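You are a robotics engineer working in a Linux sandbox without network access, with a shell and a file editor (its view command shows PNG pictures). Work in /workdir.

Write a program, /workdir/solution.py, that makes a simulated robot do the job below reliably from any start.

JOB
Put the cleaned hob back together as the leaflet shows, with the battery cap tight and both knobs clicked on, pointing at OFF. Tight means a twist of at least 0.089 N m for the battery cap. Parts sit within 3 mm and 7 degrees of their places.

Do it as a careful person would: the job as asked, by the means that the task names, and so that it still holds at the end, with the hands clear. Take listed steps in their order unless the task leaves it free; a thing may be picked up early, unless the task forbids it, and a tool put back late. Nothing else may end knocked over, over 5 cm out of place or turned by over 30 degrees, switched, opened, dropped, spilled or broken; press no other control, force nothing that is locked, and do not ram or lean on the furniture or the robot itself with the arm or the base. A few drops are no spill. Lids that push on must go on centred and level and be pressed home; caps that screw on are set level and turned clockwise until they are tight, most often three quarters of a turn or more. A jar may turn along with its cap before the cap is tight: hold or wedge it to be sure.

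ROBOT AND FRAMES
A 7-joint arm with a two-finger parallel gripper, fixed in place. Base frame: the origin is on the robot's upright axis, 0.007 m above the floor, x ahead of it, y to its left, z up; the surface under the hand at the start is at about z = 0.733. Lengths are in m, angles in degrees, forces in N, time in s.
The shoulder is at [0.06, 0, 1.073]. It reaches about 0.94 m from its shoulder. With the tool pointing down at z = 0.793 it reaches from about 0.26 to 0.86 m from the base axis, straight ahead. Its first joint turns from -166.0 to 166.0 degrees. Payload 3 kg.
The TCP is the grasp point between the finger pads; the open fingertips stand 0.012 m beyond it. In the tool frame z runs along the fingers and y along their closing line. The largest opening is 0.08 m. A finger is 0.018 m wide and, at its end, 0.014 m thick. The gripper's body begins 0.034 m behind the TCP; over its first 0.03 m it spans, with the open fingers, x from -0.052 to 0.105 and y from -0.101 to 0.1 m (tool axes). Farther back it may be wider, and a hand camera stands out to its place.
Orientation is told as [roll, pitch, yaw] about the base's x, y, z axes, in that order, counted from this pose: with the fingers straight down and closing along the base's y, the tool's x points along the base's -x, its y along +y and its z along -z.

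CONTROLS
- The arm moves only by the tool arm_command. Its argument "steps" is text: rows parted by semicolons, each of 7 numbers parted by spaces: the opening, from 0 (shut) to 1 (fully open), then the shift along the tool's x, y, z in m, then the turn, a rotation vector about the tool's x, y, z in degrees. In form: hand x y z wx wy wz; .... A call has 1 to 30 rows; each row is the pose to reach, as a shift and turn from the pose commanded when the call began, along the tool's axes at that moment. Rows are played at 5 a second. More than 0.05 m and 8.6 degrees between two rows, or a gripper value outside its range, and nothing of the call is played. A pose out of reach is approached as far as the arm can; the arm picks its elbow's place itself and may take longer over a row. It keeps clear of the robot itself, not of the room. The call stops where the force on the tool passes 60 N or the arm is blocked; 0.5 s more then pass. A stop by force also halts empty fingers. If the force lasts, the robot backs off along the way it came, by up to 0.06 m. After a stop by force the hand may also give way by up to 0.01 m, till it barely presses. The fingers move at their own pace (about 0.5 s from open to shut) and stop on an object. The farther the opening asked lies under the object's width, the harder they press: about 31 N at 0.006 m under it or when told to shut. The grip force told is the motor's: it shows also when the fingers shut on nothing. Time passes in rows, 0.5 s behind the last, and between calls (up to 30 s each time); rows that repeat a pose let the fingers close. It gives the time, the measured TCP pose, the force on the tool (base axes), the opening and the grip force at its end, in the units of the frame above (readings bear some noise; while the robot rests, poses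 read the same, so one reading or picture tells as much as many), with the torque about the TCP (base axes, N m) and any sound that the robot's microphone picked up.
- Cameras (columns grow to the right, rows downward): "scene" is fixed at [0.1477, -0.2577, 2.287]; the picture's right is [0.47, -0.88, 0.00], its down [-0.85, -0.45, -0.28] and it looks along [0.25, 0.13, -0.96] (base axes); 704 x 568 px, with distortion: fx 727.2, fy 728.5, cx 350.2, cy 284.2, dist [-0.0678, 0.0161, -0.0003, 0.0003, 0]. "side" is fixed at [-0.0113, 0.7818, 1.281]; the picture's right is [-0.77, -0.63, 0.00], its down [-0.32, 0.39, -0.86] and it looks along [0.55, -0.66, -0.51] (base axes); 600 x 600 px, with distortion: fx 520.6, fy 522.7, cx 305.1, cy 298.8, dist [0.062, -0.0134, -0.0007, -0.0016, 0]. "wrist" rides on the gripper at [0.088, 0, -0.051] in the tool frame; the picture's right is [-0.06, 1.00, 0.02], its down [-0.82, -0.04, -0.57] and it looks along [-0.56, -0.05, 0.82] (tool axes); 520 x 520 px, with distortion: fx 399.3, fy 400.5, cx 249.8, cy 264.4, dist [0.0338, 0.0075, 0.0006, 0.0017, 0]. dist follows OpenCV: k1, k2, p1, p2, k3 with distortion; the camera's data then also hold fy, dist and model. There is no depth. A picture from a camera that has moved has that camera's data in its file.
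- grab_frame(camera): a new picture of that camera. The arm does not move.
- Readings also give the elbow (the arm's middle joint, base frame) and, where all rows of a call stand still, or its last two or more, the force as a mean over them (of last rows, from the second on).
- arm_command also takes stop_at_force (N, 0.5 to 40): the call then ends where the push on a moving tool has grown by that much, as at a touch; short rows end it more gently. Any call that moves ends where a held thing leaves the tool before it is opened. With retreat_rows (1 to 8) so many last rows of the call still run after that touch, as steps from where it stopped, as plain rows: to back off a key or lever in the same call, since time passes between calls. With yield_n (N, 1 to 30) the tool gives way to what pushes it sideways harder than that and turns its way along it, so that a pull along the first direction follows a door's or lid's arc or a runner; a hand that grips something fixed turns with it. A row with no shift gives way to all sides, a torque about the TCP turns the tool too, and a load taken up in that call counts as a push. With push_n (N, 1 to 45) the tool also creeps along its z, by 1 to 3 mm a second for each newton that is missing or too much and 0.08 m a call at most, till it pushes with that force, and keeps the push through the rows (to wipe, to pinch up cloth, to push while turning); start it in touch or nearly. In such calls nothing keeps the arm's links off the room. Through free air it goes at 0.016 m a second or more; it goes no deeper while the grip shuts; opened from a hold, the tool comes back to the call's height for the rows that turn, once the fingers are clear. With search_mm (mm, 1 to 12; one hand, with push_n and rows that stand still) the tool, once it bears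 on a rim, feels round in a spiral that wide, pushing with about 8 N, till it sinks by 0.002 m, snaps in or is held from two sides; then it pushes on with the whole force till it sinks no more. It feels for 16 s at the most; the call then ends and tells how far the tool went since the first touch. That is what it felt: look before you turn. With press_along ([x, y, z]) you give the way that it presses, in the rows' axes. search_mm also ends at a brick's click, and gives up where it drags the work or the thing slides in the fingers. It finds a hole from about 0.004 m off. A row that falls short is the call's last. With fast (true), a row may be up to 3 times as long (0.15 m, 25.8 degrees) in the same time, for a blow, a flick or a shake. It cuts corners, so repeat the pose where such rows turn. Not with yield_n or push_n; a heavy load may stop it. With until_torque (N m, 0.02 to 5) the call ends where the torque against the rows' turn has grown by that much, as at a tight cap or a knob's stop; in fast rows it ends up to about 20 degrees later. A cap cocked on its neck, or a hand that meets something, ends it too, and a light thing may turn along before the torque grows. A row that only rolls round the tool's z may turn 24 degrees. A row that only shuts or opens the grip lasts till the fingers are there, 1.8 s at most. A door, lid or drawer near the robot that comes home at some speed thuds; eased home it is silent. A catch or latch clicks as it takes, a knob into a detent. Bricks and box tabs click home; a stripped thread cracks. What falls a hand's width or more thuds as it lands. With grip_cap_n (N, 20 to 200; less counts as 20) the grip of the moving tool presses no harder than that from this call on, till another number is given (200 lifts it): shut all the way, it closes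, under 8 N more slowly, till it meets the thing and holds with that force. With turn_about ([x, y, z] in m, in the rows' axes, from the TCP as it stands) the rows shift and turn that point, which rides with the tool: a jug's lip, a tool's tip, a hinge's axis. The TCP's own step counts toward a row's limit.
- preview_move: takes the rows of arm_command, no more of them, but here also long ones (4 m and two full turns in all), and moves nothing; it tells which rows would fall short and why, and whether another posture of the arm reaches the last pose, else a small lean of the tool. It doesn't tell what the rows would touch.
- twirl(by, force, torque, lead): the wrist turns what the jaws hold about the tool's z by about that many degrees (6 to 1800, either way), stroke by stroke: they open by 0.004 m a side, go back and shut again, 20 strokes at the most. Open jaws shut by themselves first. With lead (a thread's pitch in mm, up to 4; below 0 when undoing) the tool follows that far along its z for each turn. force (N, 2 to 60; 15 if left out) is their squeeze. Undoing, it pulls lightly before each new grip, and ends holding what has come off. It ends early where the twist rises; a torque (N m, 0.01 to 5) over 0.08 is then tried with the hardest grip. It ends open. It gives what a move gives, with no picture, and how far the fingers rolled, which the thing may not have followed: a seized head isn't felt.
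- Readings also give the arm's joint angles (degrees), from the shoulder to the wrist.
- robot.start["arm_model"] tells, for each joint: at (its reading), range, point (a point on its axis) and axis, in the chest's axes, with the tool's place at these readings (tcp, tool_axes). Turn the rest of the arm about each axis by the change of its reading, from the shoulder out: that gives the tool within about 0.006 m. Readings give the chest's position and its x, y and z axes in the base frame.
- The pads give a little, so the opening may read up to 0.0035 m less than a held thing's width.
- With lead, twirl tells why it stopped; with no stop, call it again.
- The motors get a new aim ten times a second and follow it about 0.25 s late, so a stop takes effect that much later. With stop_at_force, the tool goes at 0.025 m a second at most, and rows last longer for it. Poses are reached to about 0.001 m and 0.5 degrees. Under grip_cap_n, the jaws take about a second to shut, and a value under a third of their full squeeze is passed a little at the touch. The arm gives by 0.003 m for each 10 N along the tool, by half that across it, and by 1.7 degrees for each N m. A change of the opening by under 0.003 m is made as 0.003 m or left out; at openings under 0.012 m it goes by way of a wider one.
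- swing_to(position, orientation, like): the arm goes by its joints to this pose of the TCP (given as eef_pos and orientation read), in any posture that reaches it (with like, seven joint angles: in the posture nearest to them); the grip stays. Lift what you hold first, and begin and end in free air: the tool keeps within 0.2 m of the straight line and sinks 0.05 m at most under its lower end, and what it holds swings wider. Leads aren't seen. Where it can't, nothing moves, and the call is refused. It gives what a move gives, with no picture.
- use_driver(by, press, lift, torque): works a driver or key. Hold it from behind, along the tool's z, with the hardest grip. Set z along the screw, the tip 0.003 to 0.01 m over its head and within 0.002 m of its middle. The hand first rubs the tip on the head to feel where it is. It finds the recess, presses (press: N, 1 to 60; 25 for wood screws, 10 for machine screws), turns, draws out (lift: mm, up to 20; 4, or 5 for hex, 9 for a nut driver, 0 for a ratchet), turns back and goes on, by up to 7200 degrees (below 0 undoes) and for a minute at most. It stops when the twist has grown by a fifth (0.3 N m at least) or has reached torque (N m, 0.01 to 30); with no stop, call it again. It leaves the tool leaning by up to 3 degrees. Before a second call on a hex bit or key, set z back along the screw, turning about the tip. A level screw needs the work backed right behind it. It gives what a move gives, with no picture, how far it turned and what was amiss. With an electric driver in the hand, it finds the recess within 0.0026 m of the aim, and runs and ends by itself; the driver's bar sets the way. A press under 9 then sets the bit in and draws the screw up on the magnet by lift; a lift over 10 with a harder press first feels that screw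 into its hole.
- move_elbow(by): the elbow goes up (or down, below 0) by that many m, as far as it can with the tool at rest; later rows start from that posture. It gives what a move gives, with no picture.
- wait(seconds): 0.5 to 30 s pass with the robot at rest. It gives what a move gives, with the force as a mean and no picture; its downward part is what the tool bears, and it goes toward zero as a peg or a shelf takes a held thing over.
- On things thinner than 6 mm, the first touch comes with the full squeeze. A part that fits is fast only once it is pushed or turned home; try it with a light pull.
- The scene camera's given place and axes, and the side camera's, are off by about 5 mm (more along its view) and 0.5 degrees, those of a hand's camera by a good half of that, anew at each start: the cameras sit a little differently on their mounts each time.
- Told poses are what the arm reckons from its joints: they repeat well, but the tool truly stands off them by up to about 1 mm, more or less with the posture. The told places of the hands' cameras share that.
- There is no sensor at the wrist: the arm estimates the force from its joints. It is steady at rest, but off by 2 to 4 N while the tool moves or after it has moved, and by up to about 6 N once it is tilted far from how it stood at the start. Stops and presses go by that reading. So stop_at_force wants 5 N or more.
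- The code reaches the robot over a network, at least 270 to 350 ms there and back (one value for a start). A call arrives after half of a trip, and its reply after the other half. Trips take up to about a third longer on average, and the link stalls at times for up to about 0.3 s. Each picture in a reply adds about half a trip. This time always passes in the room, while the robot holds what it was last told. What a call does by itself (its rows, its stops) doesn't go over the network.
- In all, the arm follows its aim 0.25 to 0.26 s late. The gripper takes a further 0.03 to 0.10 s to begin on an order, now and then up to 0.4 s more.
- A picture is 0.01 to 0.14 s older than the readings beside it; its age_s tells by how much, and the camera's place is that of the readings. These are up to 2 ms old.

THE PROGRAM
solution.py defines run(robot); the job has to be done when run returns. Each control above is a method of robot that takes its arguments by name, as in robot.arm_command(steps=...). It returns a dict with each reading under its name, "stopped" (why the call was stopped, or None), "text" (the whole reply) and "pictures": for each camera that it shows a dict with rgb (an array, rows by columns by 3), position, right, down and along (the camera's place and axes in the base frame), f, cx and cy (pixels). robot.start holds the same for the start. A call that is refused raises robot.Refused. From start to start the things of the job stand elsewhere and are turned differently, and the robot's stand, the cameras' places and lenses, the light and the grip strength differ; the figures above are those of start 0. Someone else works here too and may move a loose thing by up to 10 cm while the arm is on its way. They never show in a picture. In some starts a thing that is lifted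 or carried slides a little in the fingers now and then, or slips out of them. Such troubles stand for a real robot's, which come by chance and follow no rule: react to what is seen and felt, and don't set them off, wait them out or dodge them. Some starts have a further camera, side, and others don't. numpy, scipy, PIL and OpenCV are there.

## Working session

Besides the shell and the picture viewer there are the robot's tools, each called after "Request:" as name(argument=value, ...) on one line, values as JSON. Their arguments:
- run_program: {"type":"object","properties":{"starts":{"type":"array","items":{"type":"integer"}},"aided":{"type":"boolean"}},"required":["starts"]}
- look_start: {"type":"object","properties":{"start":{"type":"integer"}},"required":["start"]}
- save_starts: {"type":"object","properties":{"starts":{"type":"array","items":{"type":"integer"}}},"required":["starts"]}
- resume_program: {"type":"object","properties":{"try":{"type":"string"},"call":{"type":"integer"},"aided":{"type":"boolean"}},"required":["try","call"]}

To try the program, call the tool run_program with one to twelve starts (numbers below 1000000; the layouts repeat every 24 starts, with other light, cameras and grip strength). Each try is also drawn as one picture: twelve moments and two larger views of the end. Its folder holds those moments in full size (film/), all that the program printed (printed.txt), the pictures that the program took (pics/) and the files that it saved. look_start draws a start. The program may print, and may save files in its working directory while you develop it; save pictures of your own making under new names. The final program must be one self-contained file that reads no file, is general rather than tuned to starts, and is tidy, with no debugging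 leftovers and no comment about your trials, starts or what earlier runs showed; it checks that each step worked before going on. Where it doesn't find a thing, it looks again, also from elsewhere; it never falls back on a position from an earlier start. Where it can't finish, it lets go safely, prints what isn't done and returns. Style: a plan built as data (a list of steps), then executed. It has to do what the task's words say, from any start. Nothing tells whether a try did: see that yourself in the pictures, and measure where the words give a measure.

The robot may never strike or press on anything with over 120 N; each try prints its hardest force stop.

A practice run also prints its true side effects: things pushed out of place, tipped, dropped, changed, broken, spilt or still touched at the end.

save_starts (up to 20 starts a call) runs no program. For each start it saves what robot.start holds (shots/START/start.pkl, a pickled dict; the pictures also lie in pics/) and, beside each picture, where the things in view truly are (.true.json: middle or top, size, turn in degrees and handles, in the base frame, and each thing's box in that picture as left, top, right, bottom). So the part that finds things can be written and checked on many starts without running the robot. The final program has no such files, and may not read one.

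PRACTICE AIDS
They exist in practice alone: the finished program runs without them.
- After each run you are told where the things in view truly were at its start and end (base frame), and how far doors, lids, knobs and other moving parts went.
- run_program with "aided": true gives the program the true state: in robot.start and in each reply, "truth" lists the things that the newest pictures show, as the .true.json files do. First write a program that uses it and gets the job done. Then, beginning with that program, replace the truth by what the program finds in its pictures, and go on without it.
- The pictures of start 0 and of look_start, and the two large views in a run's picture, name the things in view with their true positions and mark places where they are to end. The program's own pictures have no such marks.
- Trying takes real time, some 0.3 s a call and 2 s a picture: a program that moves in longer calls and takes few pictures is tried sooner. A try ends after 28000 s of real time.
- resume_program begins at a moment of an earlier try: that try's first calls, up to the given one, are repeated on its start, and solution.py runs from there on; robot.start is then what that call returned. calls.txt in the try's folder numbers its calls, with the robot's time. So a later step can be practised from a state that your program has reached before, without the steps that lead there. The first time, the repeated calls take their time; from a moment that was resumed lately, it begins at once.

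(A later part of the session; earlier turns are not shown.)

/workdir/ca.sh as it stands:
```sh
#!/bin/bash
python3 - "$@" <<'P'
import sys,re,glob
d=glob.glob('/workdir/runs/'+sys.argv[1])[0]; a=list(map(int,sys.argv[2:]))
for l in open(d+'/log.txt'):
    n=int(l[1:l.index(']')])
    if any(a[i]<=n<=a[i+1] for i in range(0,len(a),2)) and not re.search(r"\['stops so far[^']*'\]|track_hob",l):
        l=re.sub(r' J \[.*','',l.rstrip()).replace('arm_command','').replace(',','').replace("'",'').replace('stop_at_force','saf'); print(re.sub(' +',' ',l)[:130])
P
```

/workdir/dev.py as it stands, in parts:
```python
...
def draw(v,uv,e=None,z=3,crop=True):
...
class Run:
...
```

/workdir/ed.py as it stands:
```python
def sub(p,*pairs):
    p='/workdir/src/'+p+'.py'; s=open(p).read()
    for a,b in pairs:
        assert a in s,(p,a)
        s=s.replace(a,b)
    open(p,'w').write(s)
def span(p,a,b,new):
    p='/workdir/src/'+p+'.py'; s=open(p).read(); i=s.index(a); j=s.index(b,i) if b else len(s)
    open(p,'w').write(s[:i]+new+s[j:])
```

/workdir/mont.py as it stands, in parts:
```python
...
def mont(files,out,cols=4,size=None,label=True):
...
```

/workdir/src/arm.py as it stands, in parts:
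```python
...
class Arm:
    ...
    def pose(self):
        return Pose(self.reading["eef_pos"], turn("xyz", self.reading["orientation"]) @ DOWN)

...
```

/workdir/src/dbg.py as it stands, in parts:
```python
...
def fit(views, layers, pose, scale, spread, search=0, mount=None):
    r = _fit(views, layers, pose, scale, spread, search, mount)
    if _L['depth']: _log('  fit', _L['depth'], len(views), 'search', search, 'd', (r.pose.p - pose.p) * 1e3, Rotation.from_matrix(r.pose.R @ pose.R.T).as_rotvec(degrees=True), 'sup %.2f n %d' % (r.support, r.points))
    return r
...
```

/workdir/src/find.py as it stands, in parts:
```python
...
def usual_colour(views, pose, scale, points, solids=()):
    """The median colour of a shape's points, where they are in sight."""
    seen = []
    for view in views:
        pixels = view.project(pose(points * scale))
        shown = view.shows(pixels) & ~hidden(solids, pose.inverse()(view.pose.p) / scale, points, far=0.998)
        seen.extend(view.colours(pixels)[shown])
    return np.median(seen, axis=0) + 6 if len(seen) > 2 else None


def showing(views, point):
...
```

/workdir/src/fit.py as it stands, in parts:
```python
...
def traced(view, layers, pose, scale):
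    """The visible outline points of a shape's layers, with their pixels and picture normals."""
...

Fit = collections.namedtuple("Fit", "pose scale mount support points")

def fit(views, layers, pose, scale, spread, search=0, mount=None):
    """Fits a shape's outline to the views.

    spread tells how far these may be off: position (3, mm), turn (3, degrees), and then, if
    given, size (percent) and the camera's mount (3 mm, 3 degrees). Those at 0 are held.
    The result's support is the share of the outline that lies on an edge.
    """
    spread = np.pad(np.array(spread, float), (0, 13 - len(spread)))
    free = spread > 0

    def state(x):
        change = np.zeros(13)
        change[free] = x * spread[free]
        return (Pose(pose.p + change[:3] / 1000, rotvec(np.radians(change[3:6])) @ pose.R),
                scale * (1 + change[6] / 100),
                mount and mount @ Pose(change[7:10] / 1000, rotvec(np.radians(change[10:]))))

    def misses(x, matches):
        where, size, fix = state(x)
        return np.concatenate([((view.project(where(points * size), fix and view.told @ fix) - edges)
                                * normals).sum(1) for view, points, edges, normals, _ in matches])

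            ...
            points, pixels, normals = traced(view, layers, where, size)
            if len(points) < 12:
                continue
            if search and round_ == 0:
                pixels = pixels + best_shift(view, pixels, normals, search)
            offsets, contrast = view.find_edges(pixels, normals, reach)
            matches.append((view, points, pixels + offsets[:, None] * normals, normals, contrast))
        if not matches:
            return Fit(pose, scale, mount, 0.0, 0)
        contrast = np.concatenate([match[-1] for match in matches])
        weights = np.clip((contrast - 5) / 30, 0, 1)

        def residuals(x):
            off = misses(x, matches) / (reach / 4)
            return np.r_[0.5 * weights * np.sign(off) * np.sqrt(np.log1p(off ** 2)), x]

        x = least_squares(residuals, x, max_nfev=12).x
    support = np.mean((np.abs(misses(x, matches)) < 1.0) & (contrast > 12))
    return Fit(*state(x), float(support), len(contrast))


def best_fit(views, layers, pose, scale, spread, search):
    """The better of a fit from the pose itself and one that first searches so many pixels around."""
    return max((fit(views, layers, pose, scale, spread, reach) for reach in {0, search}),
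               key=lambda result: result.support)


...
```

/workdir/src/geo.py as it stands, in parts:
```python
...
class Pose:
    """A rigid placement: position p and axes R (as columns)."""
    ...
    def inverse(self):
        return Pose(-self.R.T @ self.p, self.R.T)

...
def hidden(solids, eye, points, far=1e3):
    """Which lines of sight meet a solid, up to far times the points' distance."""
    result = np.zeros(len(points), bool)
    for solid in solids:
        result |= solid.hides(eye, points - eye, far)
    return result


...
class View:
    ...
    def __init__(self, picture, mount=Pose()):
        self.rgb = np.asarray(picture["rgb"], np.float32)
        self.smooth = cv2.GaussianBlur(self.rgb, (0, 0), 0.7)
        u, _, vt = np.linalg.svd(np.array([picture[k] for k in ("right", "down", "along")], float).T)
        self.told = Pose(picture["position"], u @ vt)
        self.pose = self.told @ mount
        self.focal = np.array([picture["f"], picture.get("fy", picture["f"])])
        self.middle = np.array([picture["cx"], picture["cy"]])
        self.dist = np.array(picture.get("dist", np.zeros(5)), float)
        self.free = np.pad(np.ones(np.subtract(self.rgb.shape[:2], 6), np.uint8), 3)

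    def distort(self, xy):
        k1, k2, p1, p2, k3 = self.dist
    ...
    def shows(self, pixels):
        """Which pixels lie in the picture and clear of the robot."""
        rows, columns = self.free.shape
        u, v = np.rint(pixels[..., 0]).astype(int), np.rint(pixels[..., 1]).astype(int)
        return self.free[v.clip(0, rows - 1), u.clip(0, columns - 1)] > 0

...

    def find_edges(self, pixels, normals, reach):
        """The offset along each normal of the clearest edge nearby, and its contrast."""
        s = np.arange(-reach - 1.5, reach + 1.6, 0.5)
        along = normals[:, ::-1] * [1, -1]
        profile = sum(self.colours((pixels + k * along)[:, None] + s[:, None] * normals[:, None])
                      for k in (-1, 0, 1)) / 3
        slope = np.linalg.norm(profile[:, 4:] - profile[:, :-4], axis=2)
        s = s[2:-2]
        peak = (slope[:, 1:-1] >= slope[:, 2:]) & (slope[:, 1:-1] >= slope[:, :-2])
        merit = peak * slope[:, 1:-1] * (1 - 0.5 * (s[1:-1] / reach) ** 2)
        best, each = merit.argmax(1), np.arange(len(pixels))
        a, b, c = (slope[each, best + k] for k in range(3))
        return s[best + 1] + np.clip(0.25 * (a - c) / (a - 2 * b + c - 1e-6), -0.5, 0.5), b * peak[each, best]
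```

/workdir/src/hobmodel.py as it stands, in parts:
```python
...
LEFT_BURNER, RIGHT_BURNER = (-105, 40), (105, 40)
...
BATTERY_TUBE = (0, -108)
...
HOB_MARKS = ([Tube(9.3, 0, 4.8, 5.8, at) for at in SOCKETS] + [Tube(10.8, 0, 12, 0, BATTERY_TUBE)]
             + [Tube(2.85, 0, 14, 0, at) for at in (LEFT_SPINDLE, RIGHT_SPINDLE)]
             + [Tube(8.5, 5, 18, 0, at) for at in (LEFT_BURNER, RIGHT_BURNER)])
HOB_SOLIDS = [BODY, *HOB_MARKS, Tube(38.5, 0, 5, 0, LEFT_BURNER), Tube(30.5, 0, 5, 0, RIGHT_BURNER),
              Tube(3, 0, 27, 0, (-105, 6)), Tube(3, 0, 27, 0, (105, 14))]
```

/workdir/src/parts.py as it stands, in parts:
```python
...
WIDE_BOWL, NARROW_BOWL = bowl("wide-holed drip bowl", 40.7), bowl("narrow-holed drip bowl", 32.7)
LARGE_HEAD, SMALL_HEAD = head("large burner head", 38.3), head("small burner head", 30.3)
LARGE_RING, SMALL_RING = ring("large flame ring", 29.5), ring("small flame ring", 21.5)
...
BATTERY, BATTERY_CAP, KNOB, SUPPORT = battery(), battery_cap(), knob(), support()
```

```bash
cd /workdir && ./ca.sh 018_start124 79 89 108 146 | head -90
```

```text
[79] . 156.1 [0.4503 0.1918 1.1098] [0.0 -0.3 -3.3] F [-0.2 1.9 -0.9] M -0.07 o 0.08
[80] . swing_to 158.8 [0.6318 -0.239 1.1099] [14.2 -0.1 15.1] F [-1.1 1.0 -2.6] M 0.01 o 0.08
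[81] . 163.0 [0.7527 -0.2907 0.8383] [13.9 0.3 14.7] F [-0.9 0.7 -1.3] M 0.08 o 0.08
[82] fit measure 1 search 0 d [ 0.1 -0. 0. ] [0. 0. 0.] sup 0.92 n 250
[82] fit measure 1 search 20 d [ 0.1 -0. 0. ] [0. 0. 0.] sup 0.92 n 250
[83] . 165.2 [0.7527 -0.2906 0.8386] [13.8 0.3 14.7] F [-1.0 0.6 -1.1] M 0.07 o 0.0133
[84] . {saf: 9} 168.1 [0.7533 -0.2904 0.7879] [13.6 -0.1 15.2] F [-0.8 1.2 -1.0] M 0.01 o 0.0133
[85] fit measure 2 search 0 d [-0. -0. 0.] [0. 0. 0.] sup 0.49 n 464
[86] . 170.1 [0.7535 -0.2902 0.7764] [13.6 -0.1 15.2] F [1.3 0.6 -1.4] M 0.04 o 0.0133
[87] . {saf: 7} 173.7 [0.7535 -0.2911 0.7504] [14.1 0.0 15.2] F [1.2 -0.2 0.7] M 0.08 o 0.0133
[87] SETBACK in pinch the fingers met something beside the narrow-holed drip bowl
[88] . 175.5 [0.754 -0.2909 0.7515] [14.0 0.0 14.8] F [0.8 -0.1 0.1] M 0.06 o 0.0211
[89] . 177.6 [0.7533 -0.2904 0.7979] [14.1 0.0 14.7] F [0.6 0.3 -3.3] M -0.02 o 0.0211
[89] WAY narrow-holed drip bowl [ 735.9 -225.2 731.2] cost 0 width 4 lean 14 twist 18->47 slack 119 cpu 0.3 [105. 40. 0.]
[108] . 233.9 [0.6212 -0.1879 0.9888] [-0.3 51.9 161.4] F [0.6 0.5 -1.7] M -0.18 o 0.08
[108] WAY narrow-holed drip bowl [ 720.1 -306.8 731.1] cost 0 width 4 lean 14 twist 42->47 slack 141 cpu 0.3 [105. 40. 0.]
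[109] . 236.1 [0.6217 -0.1883 1.1102] [-0.4 51.7 161.4] F [-0.9 2.2 -1.2] M -0.24 o 0.08
[110] . swing_to 240.3 [0.6381 -0.2223 1.1099] [-13.9 -0.1 20.8] F [0.9 2.1 -2.0] M 0.01 o 0.08
[111] . 243.3 [0.6964 -0.2444 0.8381] [-13.9 0.0 20.9] F [-0.4 0.6 -0.6] M 0.06 o 0.08
[112] fit measure 1 search 0 d [-0.1 0.1 0. ] [0. 0. 0.] sup 0.83 n 249
[112] fit measure 1 search 20 d [-0.1 0.1 0. ] [0. 0. 0.] sup 0.83 n 249
[113] . 245.6 [0.6964 -0.2444 0.8384] [-13.9 0.0 20.9] F [-0.3 0.5 -0.6] M 0.05 o 0.0129
[114] . {saf: 9} 248.3 [0.6967 -0.2443 0.7887] [-13.9 0.0 20.9] F [-0.3 0.9 0.5] M 0.11 o 0.0129
[115] fit measure 2 search 0 d [ 0.1 -0.1 -0.1] [0. 0. 0.] sup 0.81 n 464
[116] . 250.3 [0.6964 -0.2443 0.7763] [-13.9 0.0 20.9] F [-0.7 1.7 -0.2] M 0.08 o 0.0129
[117] . {saf: 7} 254.0 [0.6959 -0.2444 0.7481] [-13.9 0.0 20.9] F [-0.6 2.1 0.7] M 0.1 o 0.0129
[118] . 255.4 [0.6969 -0.2446 0.7497] [-15.2 0.2 21.1] F [0.6 1.1 2.3] M 0.1 o 0.0051
[119] . 256.8 [0.6963 -0.2448 0.7692] [-15.0 0.2 20.9] F [1.3 1.1 0.5] M -0.12 o 0.0039
[120] . 262.4 [0.4382 0.0323 0.8989] [-13.7 0.1 51.9] F [-0.1 -0.5 -2.4] M -0.08 o 0.0035
[121] fit follow 1 search 0 d [ 1.6 0.9 -1.6] [ 0.7 -0.6 0. ] sup 0.77 n 180
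[121] fit follow 1 search 45 d [ 1.6 0.9 -1.6] [ 0.7 -0.6 0. ] sup 0.77 n 180
[121] HELD narrow-holed drip bowl [ 1.6 0.9 -1.6] [ 0.7 -0.6 0. ]
[122] . 264.7 [0.4411 0.0336 0.864] [-13.7 0.0 51.9] F [-0.9 0.2 -3.0] M -0.04 o 0.0035
[123] . {saf: 7} 268.9 [0.4418 0.0329 0.8394] [-14.7 -0.1 51.9] F [0.2 1.4 2.4] M -0.01 o 0.0035
[123] ! [stopped in row 17: the force on the tool changed by as much as was ask]
[124] . 270.9 [0.4417 0.0332 0.8967] [-13.4 0.0 51.4] F [-0.2 1.8 -3.4] M -0.05 o 0.0035
[125] fit follow 1 search 0 d [ 0.3 0. -0.1] [0.1 0.3 0. ] sup 0.76 n 180
[125] fit follow 1 search 45 d [ 0.3 0. -0.1] [0.1 0.3 0. ] sup 0.76 n 180
[125] HELD narrow-holed drip bowl [ 0.3 0. -0.1] [0.1 0.3 0. ]
[126] . 273.2 [0.4412 0.0338 0.8621] [-13.3 0.0 51.5] F [0.3 1.0 -1.5] M 0.07 o 0.0035
[127] . {saf: 7} 278.4 [0.4417 0.0338 0.8213] [-14.4 0.0 51.5] F [-1.0 1.4 4.5] M 0.11 o 0.0047
[128] . {saf: 7} 279.8 [0.442 0.0338 0.8157] [-14.4 0.0 51.5] F [-0.8 1.0 3.3] M 0.1 o 0.0051
[129] . 281.9 [0.4425 0.0336 0.8172] [-15.1 -0.2 51.3] F [-0.7 0.4 -0.7] M 0.05 o 0.0148
[130] . 283.7 [0.4406 0.0336 0.8371] [-13.2 0.1 51.9] F [-0.9 1.3 -2.5] M 0.01 o 0.0148
[131] . 284.9 [0.4415 0.0332 0.9026] [-13.1 0.0 52.0] F [0.4 1.3 -2.8] M -0.07 o 0.0148
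[132] . 286.6 [0.4416 0.033 0.9024] [-13.2 0.1 51.9] F [0.4 1.3 -2.5] M -0.05 o 0.08
[134] . 291.3 [0.4624 0.0093 0.958] [0.2 0.2 -29.2] F [-1.0 -0.1 -2.4] M -0.08 o 0.08
[135] fit measure 2 search 0 d [ 2.8 -0.8 0.4] [ 1.1 2.4 -0. ] sup 0.57 n 505
[135] fit measure 2 search 20 d [ 2.8 -0.8 0.4] [1. 2.4 0. ] sup 0.57 n 504
[135] INSPECT narrow-holed drip bowl False [0.8 2.8 0.6] [-2.3 1.2 0. ]
[135] SETBACK in seat the narrow-holed drip bowl doesnt sit right
[136] . 293.4 [0.4623 0.0093 0.9579] [0.1 0.2 -29.1] F [-1.1 -0.1 -2.4] M -0.07 o 0.08
[137] . 295.3 [0.4618 0.0089 1.0077] [0.1 0.2 -29.1] F [-0.2 0.7 -2.1] M -0.08 o 0.08
[137] WAY narrow-holed drip bowl [494.7 -8.6 797.3] cost 0 width 4 lean 11 twist 47->47 slack 117 cpu 0.4 [105. 40. 0.]
[138] . 297.3 [0.4629 0.0087 1.1099] [0.1 0.2 -29.1] F [-0.8 1.0 -2.1] M -0.04 o 0.08
[139] . swing_to 299.9 [0.5087 0.0382 1.1101] [-11.5 0.8 52.2] F [0.0 -0.8 -2.7] M 0.02 o 0.08
[140] . 303.0 [0.4421 0.0332 0.907] [-11.3 0.4 52.1] F [-1.8 0.4 0.4] M 0.03 o 0.08
[141] fit measure 1 search 0 d [ 1.4 0.6 -1.1] [-1. -0.3 0. ] sup 0.66 n 258
[141] fit measure 1 search 20 d [ 1.4 0.7 -1.1] [-1. -0.3 0. ] sup 0.66 n 258
[142] . 305.2 [0.4424 0.0333 0.9074] [-11.3 0.4 51.5] F [-1.5 0.4 0.9] M 0.05 o 0.0133
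[143] . {saf: 9} 308.2 [0.4441 0.0336 0.8528] [-12.1 1.1 51.9] F [-0.9 0.4 0.0] M 0.1 o 0.0133
[144] fit measure 2 search 0 d [ 0.2 -0.1 0.5] [0.5 0.6 0. ] sup 0.50 n 461
[145] . 310.3 [0.4449 0.0327 0.8425] [-11.8 1.2 51.9] F [-0.7 1.0 0.0] M 0.11 o 0.0133
[146] . {saf: 7} 313.5 [0.4448 0.0333 0.8231] [-11.7 1.2 51.9] F [0.9 0.3 -0.8] M -0.04 o 0.0133
[146] ! [stopped in row 12: the force on the tool changed by as much as was ask]
[146] SETBACK in pinch the fingers met something beside the narrow-holed drip bowl
```

```bash
cd /workdir && cat mont.py; cat > t.py <<'E'
from dev import *
r=Run('018_start124'); print(sorted(k for k in r.files if 78<k<160))
ims=[cv2.imread(r.files[k]) for k in sorted(r.files) if 78<k<146]
r2=Run('018_start121')
ims=[ims[i] for i in (0,1)]+ims[-6:]+[cv2.imread(r2.files[k]) for k in (262,264)]
cv2.imwrite('v/a.png',np.vstack([np.hstack([cv2.resize(i,(400,400)) for i in ims[k:k+5]]) for k in (0,5)]))
E
python3 t.py
```

```text
import sys,cv2,numpy as np
def mont(files,out,cols=4,size=None,label=True):
    ims=[]
    for f in files:
        im=cv2.imread(f) if isinstance(f,str) else f
        if size: im=cv2.resize(im,(size,int(size*im.shape[0]/im.shape[1])),interpolation=cv2.INTER_AREA if size<im.shape[1] else cv2.INTER_CUBIC)
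        if label and isinstance(f,str): cv2.putText(im,f.split('/')[-1][:-4],(3,14),0,0.45,(0,255,255),1)
        ims.append(im)
    H=max(i.shape[0] for i in ims);W=max(i.shape[1] for i in ims)
    rows=(len(ims)+cols-1)//cols
    M=np.zeros((rows*H,min(cols,len(ims))*W,3),np.uint8)
    for k,i in enumerate(ims): M[k//cols*H:k//cols*H+i.shape[0],k%cols*W:k%cols*W+i.shape[1]]=i
    cv2.imwrite(out,M)
if __name__=='__main__':
    mont(sys.argv[4:],sys.argv[1],int(sys.argv[2]),int(sys.argv[3]) or None)
[82, 85, 93, 97, 101, 104, 106, 112, 115, 121, 125, 133, 135, 141, 144, 152, 155]
```

View /workdir/v/a.png

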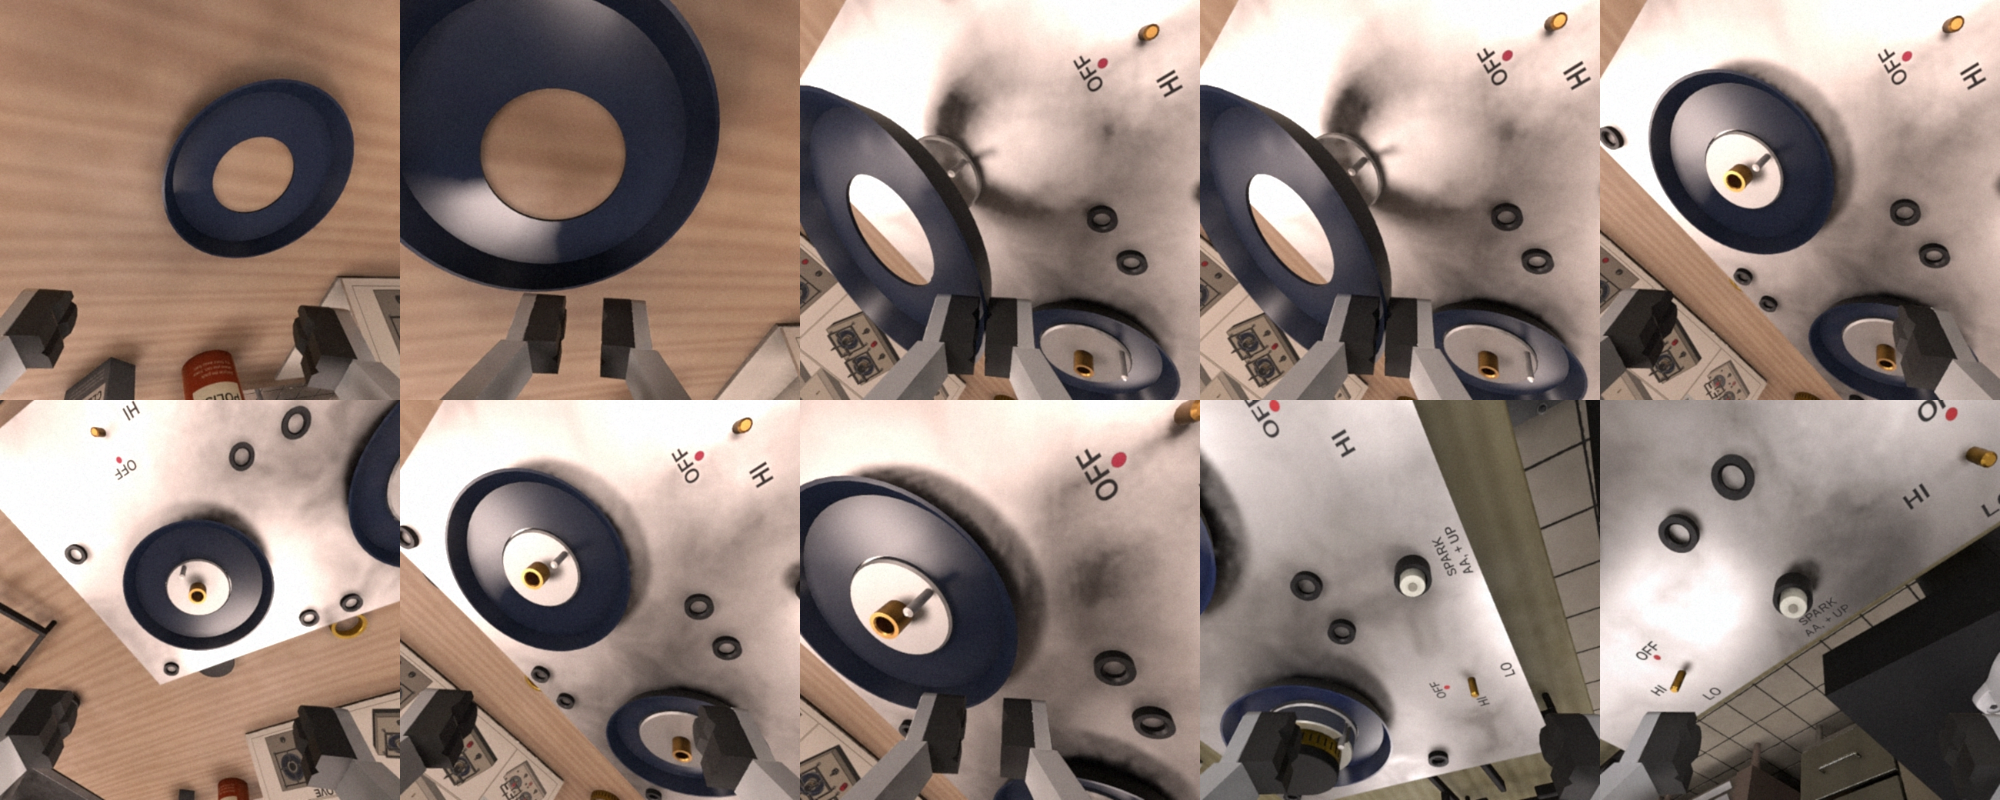

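```bash
cd /workdir && ls runs/018_start122 runs/018_start122/film | head -40; ls runs/018_start122/pics | tail -5; grep -n -B3 "hob has moved" runs/018_start122/log.txt | cut -c1-150 | head -20
```

```text
runs/018_start122:
calls.txt
film
film.png
log.txt
pics
printed.txt
solution.py
survey.pkl

runs/018_start122/film:
00_0s.png
01_39s.png
02_117s.png
03_167s.png
04_239s.png
05_374s.png
06_513s.png
07_789s.png
08_963s.png
09_1126s.png
10_1386s.png
11_1574s.png
778_wrist.png
785_wrist.json
785_wrist.png
787_wrist.json
787_wrist.png
680-[505]   fit follow 1 search 45 d [ 0.2  0.3 -0.3] [-0.   0.2 -0. ] sup 0.65 n 269
681-[505] HELD pan support [-0.   0.3 -0.2] [0. 0. 0.]
682-[505]   fit track_hob 1 search 0 d [ 0.6  0.1 -0.4] [0.  0.  0.3] sup 0.33 n 173
683:[505] SETBACK in track_hob the hob has moved
--
729-[551]   fit follow 1 search 45 d [ 0.3  0.1 -0. ] [ 0.   0.1 -0. ] sup 0.67 n 270
730-[551] HELD pan support [0.1 0.1 0.1] [0. 0. 0.]
731-[551]   fit track_hob 1 search 0 d [ 0.1 -0.  -0.1] [ 0.   0.  -0.1] sup 0.30 n 175
732:[551] SETBACK in track_hob the hob has moved
--
812-[621]   fit follow 1 search 45 d [ 0.1 -0.4 -0.2] [ 0.  0. -0.] sup 0.58 n 275
813-[621] HELD pan support [ 0.  -0.4 -0.2] [0. 0. 0.]
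814-[621]   fit track_hob 1 search 0 d [ 0.2 -0.4  0. ] [ 0.  0. -0.] sup 0.26 n 186
815:[621] SETBACK in track_hob the hob has moved
--
864-[670]   fit follow 1 search 45 d [ 0.3  0.4 -0.3] [-0.  -0.1  0. ] sup 0.65 n 268
865-[670] HELD pan support [ 0.3  0.4 -0.4] [0. 0. 0.]
866-[670]   fit track_hob 1 search 0 d [-0.1 -0.1 -0.3] [ 0.  0. -0.] sup 0.33 n 186
867:[670] SETBACK in track_hob the hob has moved
```

```bash
cd /workdir && cat > e.py <<'E'
from ed import *
sub('geo',
('''        self.free = np.pad(np.ones(np.subtract(self.rgb.shape[:2], 6), np.uint8), 3)
''','''        self.free = np.pad(np.ones(np.subtract(self.rgb.shape[:2], 6), np.uint8), 3)
        self.screens = []
'''),
('''    def find_edges(self''','''    def past(self, screens):
        """This view with things, as (solids, pose), that hide what lies beyond them."""
        view = copy.copy(self)
        view.screens = self.screens + screens
        return view

    def find_edges(self'''))
sub('fit',
('''    shown = view.shows(pixels)
    return points[shown]''','''    shown = view.shows(pixels)
    for solids, place in view.screens:
        local = place.inverse()
        shown &= ~hidden(solids, local(view.pose.p) / scale, (local @ pose)(points * scale) / scale, far=0.987)
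    return points[shown]'''),
('"pose scale mount support points")','"pose scale mount support points latest")'),
('''    The result's support is the share of the outline that lies on an edge.''','''    The result's support is the share of the outline that lies on an edge; latest is that of the last view.'''),
('return Fit(pose, scale, mount, 0.0, 0)','return Fit(pose, scale, mount, 0.0, 0, 0.0)'),
('''    support = np.mean((np.abs(misses(x, matches)) < 1.0) & (contrast > 12))
    return Fit(*state(x), float(support), len(contrast))''','''    met = (np.abs(misses(x, matches)) < 1.0) & (contrast > 12)
    return Fit(*state(x), met.mean(), len(met), met[-len(matches[-1][1]):].mean())'''))
E
python3 e.py; cat > t.py <<'E'
from dev import *
def show(r,ns,kind,at,h,extra=[],spread=[3,3,3,4,4,0]):
    place=r.hob@Pose(np.array([*at,h])*r.scale)
    V=[r.view(n) for n in ns]
    hob=fit(V,[HOB_MARKS[:11]],r.hob,r.scale,[1.5,1.5,.7,0,0,.3]).pose
    place=hob@Pose(np.array([*at,h])*r.scale)
    ims=[]
    for scr in ([],[(HOB_SOLIDS,hob)]+[(k.solids,hob@Pose(np.array([*at,z])*r.scale)) for k,z in extra]):
        W=[v.past(scr) for v in V]
        f=best_fit(W,kind.layers,place,r.scale,spread,20); d=place.inverse()@f.pose
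        print(kind.name,ns,d.p*1e3,Rotation.from_matrix(d.R).as_rotvec(degrees=True).round(1),round(f.support,2),f.points,round(f.latest,2))
    return [cv2.resize(draw(v,traced(v,kind.layers,f.pose,r.scale)[1]),(640,640)) for v in W]
np.set_printoptions(precision=1)
if __name__=='__main__':
    r=Run('018_start124'); ims=show(r,(133,135),NARROW_BOWL,RIGHT_BURNER,0)
    ims+=show(r,(76,78),WIDE_BOWL,LEFT_BURNER,0)[:1]
    ims+=show(r,(382,384),BATTERY,BATTERY_TUBE,-30)[:1]
    r=Run('018_start121'); show(r,(262,264),BATTERY,BATTERY_TUBE,-30)
    r=Run('018_start122'); ims+=show(r,(251,253),LARGE_RING,LEFT_BURNER,20,[(LARGE_HEAD,5.5)])
    mont(ims,'v/a.png',3)
E
python3 t.py
```

```text
narrow-holed drip bowl (133, 135) [0.8 2.9 0.6] [-2.3  1.2  0. ] 0.57 505 0.62
narrow-holed drip bowl (133, 135) [ 0.5  1.2 -0.1] [-0.4  0.2  0. ] 0.62 443 0.55
wide-holed drip bowl (76, 78) [-0.7  0.9  0.3] [-0.1 -0.4  0. ] 0.6 503 0.56
wide-holed drip bowl (76, 78) [-0.8  0.9  0.1] [-0.2 -0.2  0. ] 0.68 419 0.59
battery (382, 384) [-1.6  2.8 -6.6] [ 1.  -2.3  0. ] 0.49 186 0.58
battery (382, 384) [ 0.3  0.1 -0.3] [ 0.6 -0.1 -0. ] 0.94 51 0.88
battery (262, 264) [ 1.   0.3 -0. ] [ 0.5 -0.5 -0. ] 0.43 186 0.48
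battery (262, 264) [0.7 0.4 0. ] [ 0.6 -0.1 -0. ] 0.98 50 1.0Traceback (most recent call last):
  File "/workdir/t.py", line 19, in <module>
    r=Run('018_start122'); ims+=show(r,(251,253),LARGE_RING,LEFT_BURNER,20,[(LARGE_HEAD,5.5)])
                                ~~~~^^^^^^^^^^^^^^^^^^^^^^^^^^^^^^^^^^^^^^^^^^^^^^^^^^^^^^^^^^
  File "/workdir/t.py", line 4, in show
    V=[r.view(n) for n in ns]
       ~~~~~~^^^
  File "/workdir/dev.py", line 95, in view
    v=View(loadpic(s.files[n]),s.mount); v.tool=v.told@s.camera.inverse(); v.gap=s.open[max(k for k in s.open if k<n)]
                   ~~~~~~~^^^
KeyError: 251
```

View /workdir/v/a.png

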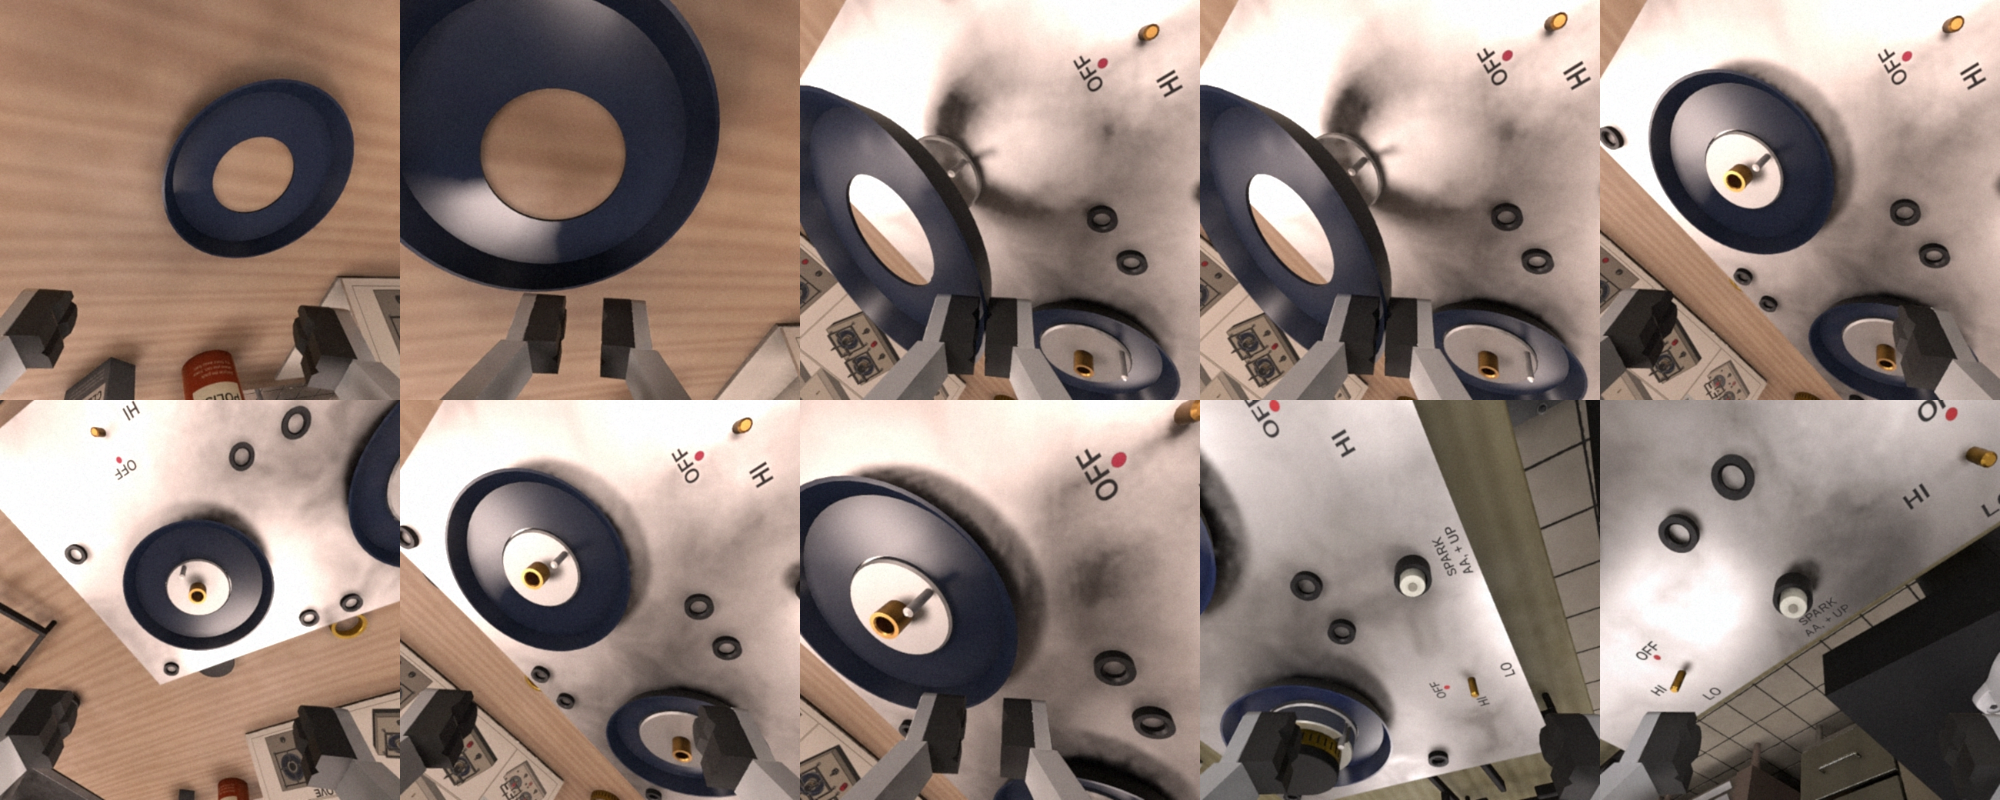

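```bash
cd /workdir && grep -n "screens" src/*.py | head; sed -i 's/(251,253)/sorted(k for k in r.files if k<=253)[-2:]/' t.py && python3 t.py
```

```text
src/fit.py:16:    for solids, place in view.screens:
src/geo.py:175:        self.screens = []
src/geo.py:224:    def past(self, screens):
src/geo.py:227:        view.screens = self.screens + screens
narrow-holed drip bowl (133, 135) [0.8 2.9 0.6] [-2.3  1.2  0. ] 0.57 505 0.62
narrow-holed drip bowl (133, 135) [ 0.5  1.2 -0.1] [-0.4  0.2  0. ] 0.62 443 0.55
wide-holed drip bowl (76, 78) [-0.7  0.9  0.3] [-0.1 -0.4  0. ] 0.6 503 0.56
wide-holed drip bowl (76, 78) [-0.8  0.9  0.1] [-0.2 -0.2  0. ] 0.68 419 0.59
battery (382, 384) [-1.6  2.8 -6.6] [ 1.  -2.3  0. ] 0.49 186 0.58
battery (382, 384) [ 0.3  0.1 -0.3] [ 0.6 -0.1 -0. ] 0.94 51 0.88
battery (262, 264) [ 1.   0.3 -0. ] [ 0.5 -0.5 -0. ] 0.43 186 0.48
battery (262, 264) [0.7 0.4 0. ] [ 0.6 -0.1 -0. ] 0.98 50 1.0
large flame ring [250, 253] [0.6 1.7 0.3] [ 0.5 -0.7  0. ] 0.84 463 0.78
large flame ring [250, 253] [0.6 1.7 0.3] [ 0.6 -0.5 -0. ] 0.88 425 0.84
```

View /workdir/v/a.png

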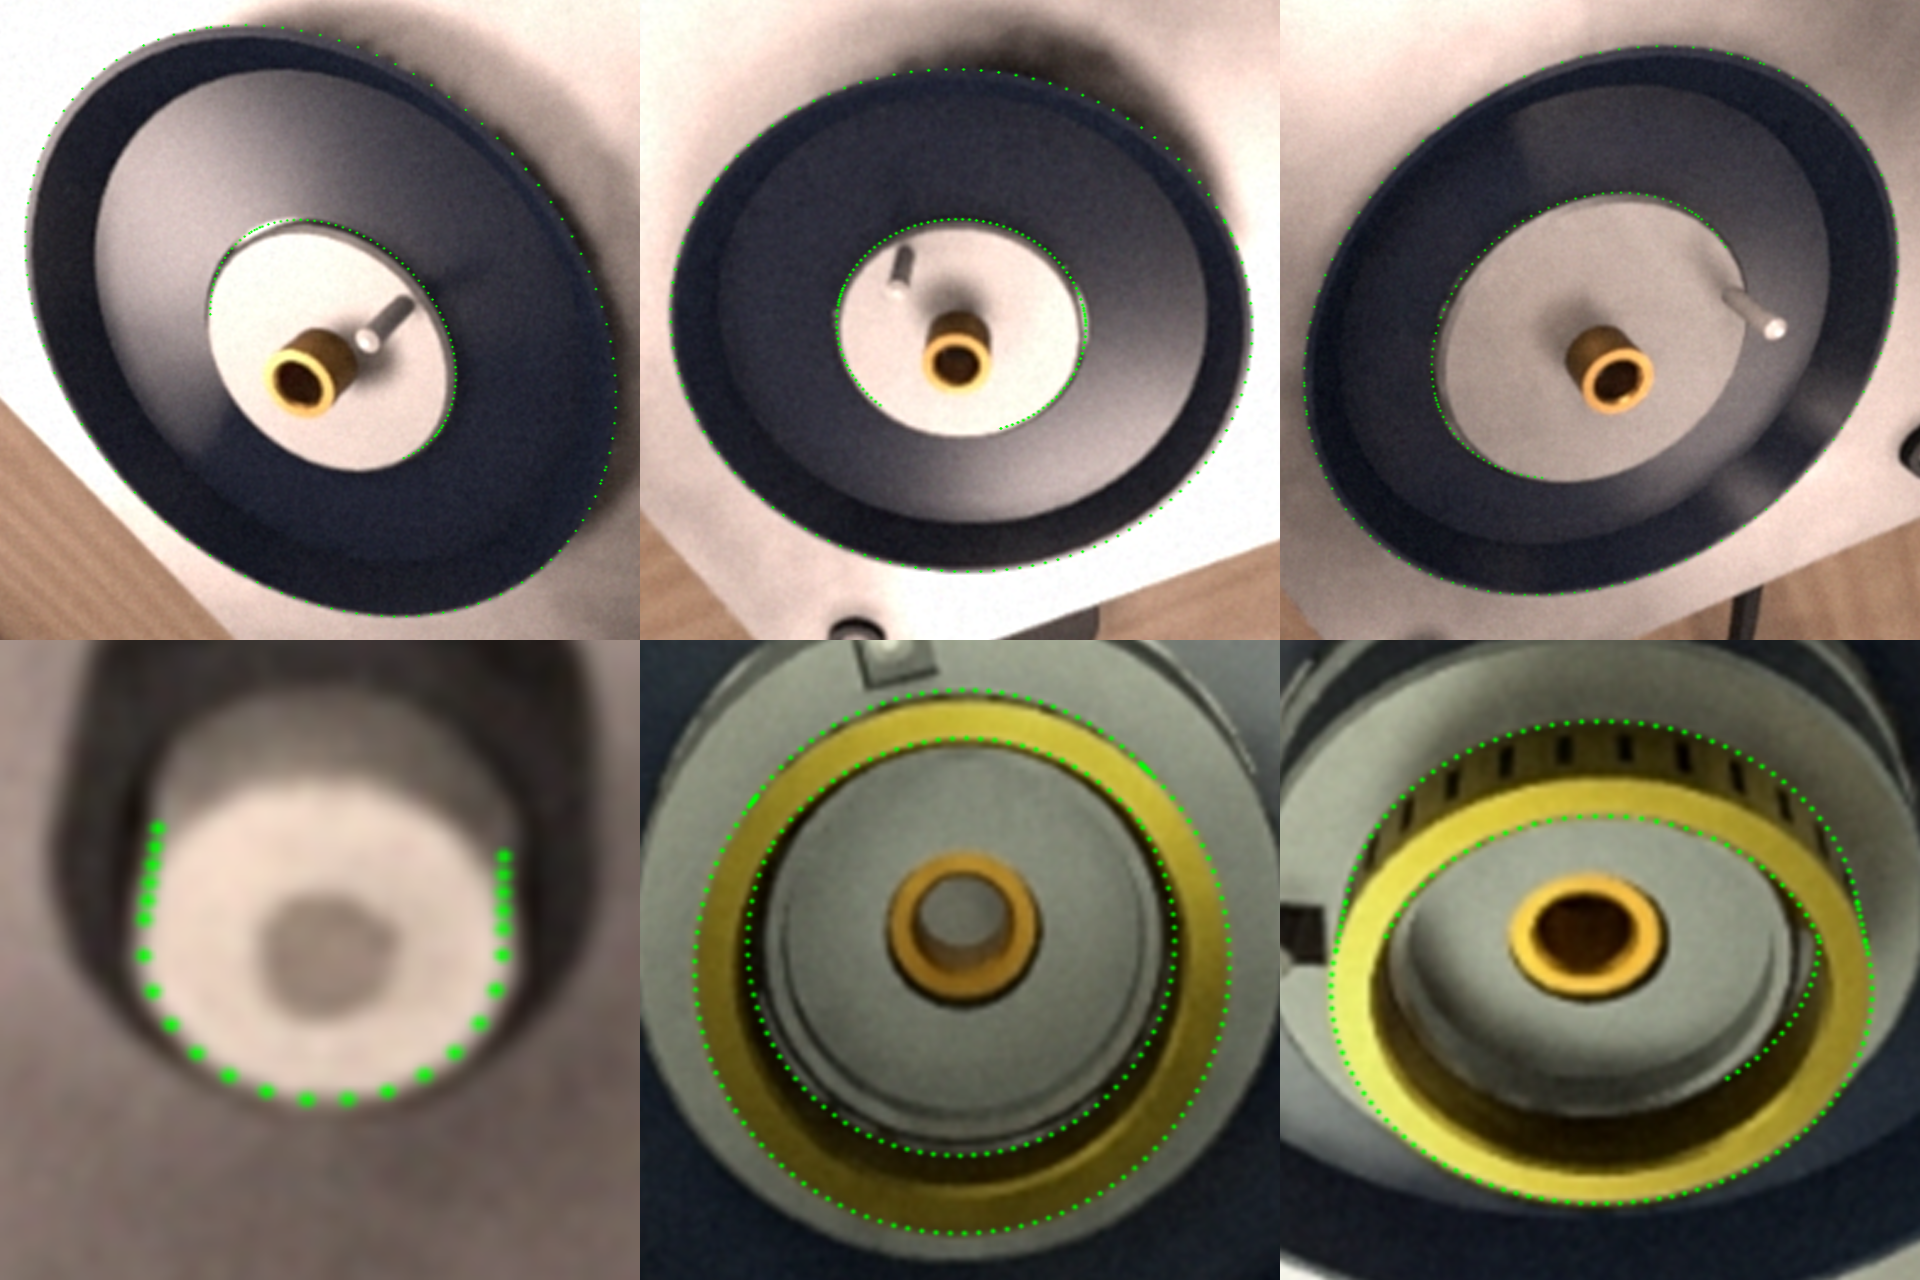

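```bash
cd /workdir && cat > off.py <<'E'
import sys,re,glob,numpy as np
np.set_printoptions(precision=1,suppress=True)
for d in sorted(glob.glob('/workdir/runs/'+sys.argv[1]+'*')):
    print(d[-12:]); held=np.zeros(3); yaw=None; meas=''
    for l in open(d+'/log.txt'):
        if 'SURVEY' in l: hy=float(re.search(r'\] (-?[\d.]+) [\d.]+ \[',l)[1])
        if ' WAY ' in l: held=np.zeros(3); way=re.search(r'lean.*slack \d+',l)[0]; n=0
        if ' HELD ' in l: held+=np.array(re.findall(r'\[([^\]]*)\]',l)[1].split(),float); n+=1
        if 'stop_at_force' in l and '  . ' in l: yaw=float(re.findall(r'\[([^\]]*)\]',l)[2].split(',')[2])
        if 'INSPECT' in l and re.search(sys.argv[2] if len(sys.argv)>2 else '.',l):
            g=re.findall(r'\[([^\]]*)\]',l); o=np.array(g[1].split(),float); z=complex(*o[:2])*np.exp(1j*np.radians(hy-yaw))
            print('  ',g[0],re.search(r'INSPECT (.*?) \[',l)[1][:24].ljust(24),'tool',np.array([-z.real,z.imag,o[2]]),'held',held,n,way)
E
python3 off.py 018 "ring|burner cap|head|bowl"
```

```text
018_start121
   78 wide-holed drip bowl Tru tool [ 0.6 -0.1  0.3] held [-3.2  2.3  2. ] 2 lean 14 twist -44->46 slack 21
   101 narrow-holed drip bowl T tool [-0.1 -0.6  0.4] held [-5.7 -2.4 -0.6] 1 lean 14 twist 40->51 slack 131
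   124 large burner head True   tool [-0.5 -0.2 -0.1] held [-0.2  0.4  0.2] 1 lean 10 twist 126->8 slack 14
   147 small burner head True   tool [-0.1 -1.3  0.2] held [ 0.3  0.7 -0.9] 1 lean 0 twist 22->174 slack 65
   170 large flame ring True    tool [-0.1 -0.2  0.2] held [ 0.1  1.1 -0.5] 1 lean 0 twist 47->18 slack 81
   193 small flame ring True    tool [-1.7  0.7  0.4] held [0.4 0.1 0. ] 1 lean 0 twist 48->44 slack 122
   216 large burner cap True    tool [ 0.7  0.3 -0.1] held [0.1 0.1 0.2] 1 lean 0 twist 42->48 slack 46
   241 small burner cap True    tool [-1.6 -0.4 -0. ] held [-0.2  0.  -0.1] 1 lean 30 twist 173->49 slack 15
018_start122
   131 wide-holed drip bowl Tru tool [-0.2  0.1  0.1] held [ 1.3 -1.4 -0.8] 1 lean 14 twist 43->48 slack 66
   159 narrow-holed drip bowl T tool [ 0.1 -1.   0.3] held [ 1.3 -2.3 -1. ] 2 lean 14 twist 94->44 slack 106
   184 large burner head True   tool [-0.2 -0.2 -0.2] held [ 2.4 -1.  -1.4] 1 lean 40 twist 168->36 slack 12
   207 large burner head True   tool [0.4 0.1 0.4] held [0.1 0.  0.2] 1 lean 0 twist -104->61 slack 153
   229 small burner head True   tool [-0.6 -0.5 -0.2] held [-0.1 -0.4 -0.1] 1 lean 0 twist -54->49 slack 78
   253 large flame ring True    tool [-1.8 -0.2  0.3] held [ 0.2 -0.4 -0.1] 1 lean 35 twist 177->66 slack 12
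   276 small flame ring True    tool [-1.3 -0.2  0.2] held [ 0.5 -1.  -0.5] 1 lean 0 twist 41->79 slack 44
   298 large burner cap True    tool [-1.5  1.  -0.1] held [ 0.1 -0.7  0.1] 1 lean 0 twist 82->41 slack 106
   321 small burner cap True    tool [-2.2  0.2 -0.6] held [ 0.  -0.4 -0.2] 1 lean 0 twist 44->44 slack 66
018_start123
   75 wide-holed drip bowl Tru tool [-0.9 -0.   1. ] held [-1.3 -1.2  0.3] 1 lean 14 twist 45->44 slack 95
   118 narrow-holed drip bowl T tool [ 0.5 -0.   0.3] held [ 4.5 -1.7  0.8] 1 lean 14 twist 19->47 slack 102
   140 large burner head True   tool [ 0.4  0.5 -0.3] held [ 0.4 -0.4  0. ] 1 lean 0 twist -17->-27 slack 64
   163 small burner head True   tool [-0.1  0.5 -0.5] held [ 0.8 -0.3 -1.2] 1 lean 0 twist -21->30 slack 105
   212 large flame ring True    tool [-0.4  0.3  0.4] held [ 0.5 -0.2 -0.1] 1 lean 0 twist 38->-12 slack 153
   234 small flame ring True    tool [-1.4  0.3 -0.2] held [ 0.4  0.4 -0.1] 1 lean 5 twist 38->20 slack 135
   257 large burner cap True    tool [-0.7  0.1 -0.2] held [0.  0.4 0.2] 1 lean 10 twist -22->48 slack 25
   280 small burner cap True    tool [-1.2 -0.5 -0.4] held [0.3 0.  0.5] 1 lean 0 twist 46->40 slack 27
018_start124
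   78 wide-holed drip bowl Tru tool [-1.  -0.5  0.3] held [ 1.9 -2.3 -2. ] 2 lean 14 twist 43->49 slack 25
   135 narrow-holed drip bowl F tool [-1.2 -2.6  0.6] held [ 1.9  0.9 -1.7] 2 lean 14 twist 42->47 slack 141
   221 large burner head True   tool [ 0.3  0.1 -0.4] held [ 0.5 -0.6 -0.6] 1 lean 25 twist 172->98 slack 15
   247 small burner head False  tool [-0.7  0.3  0.4] held [ 1.6  0.9 -0.9] 1 lean 35 twist 181->13 slack 8
   271 small burner head True   tool [-0.5 -0.1  0.1] held [ 0.6 -0.7 -0.7] 1 lean 1 twist -2->-7 slack 191
   294 large flame ring True    tool [-0.7  0.9  0.4] held [ 0.4  1.3 -0.2] 1 lean 5 twist 54->-27 slack 15
   317 small flame ring True    tool [-1.7 -0.1  0. ] held [ 0.8 -0.4 -0.8] 1 lean 0 twist 154->-12 slack 192
   339 large burner cap True    tool [-1.7 -0.4 -0.1] held [-0.2 -0.2  0.3] 1 lean 20 twist 26->43 slack 146
   361 small burner cap True    tool [-0.1 -1.8 -0.2] held [ 0.2 -2.1 -0.1] 1 lean 0 twist 45->48 slack 149
```

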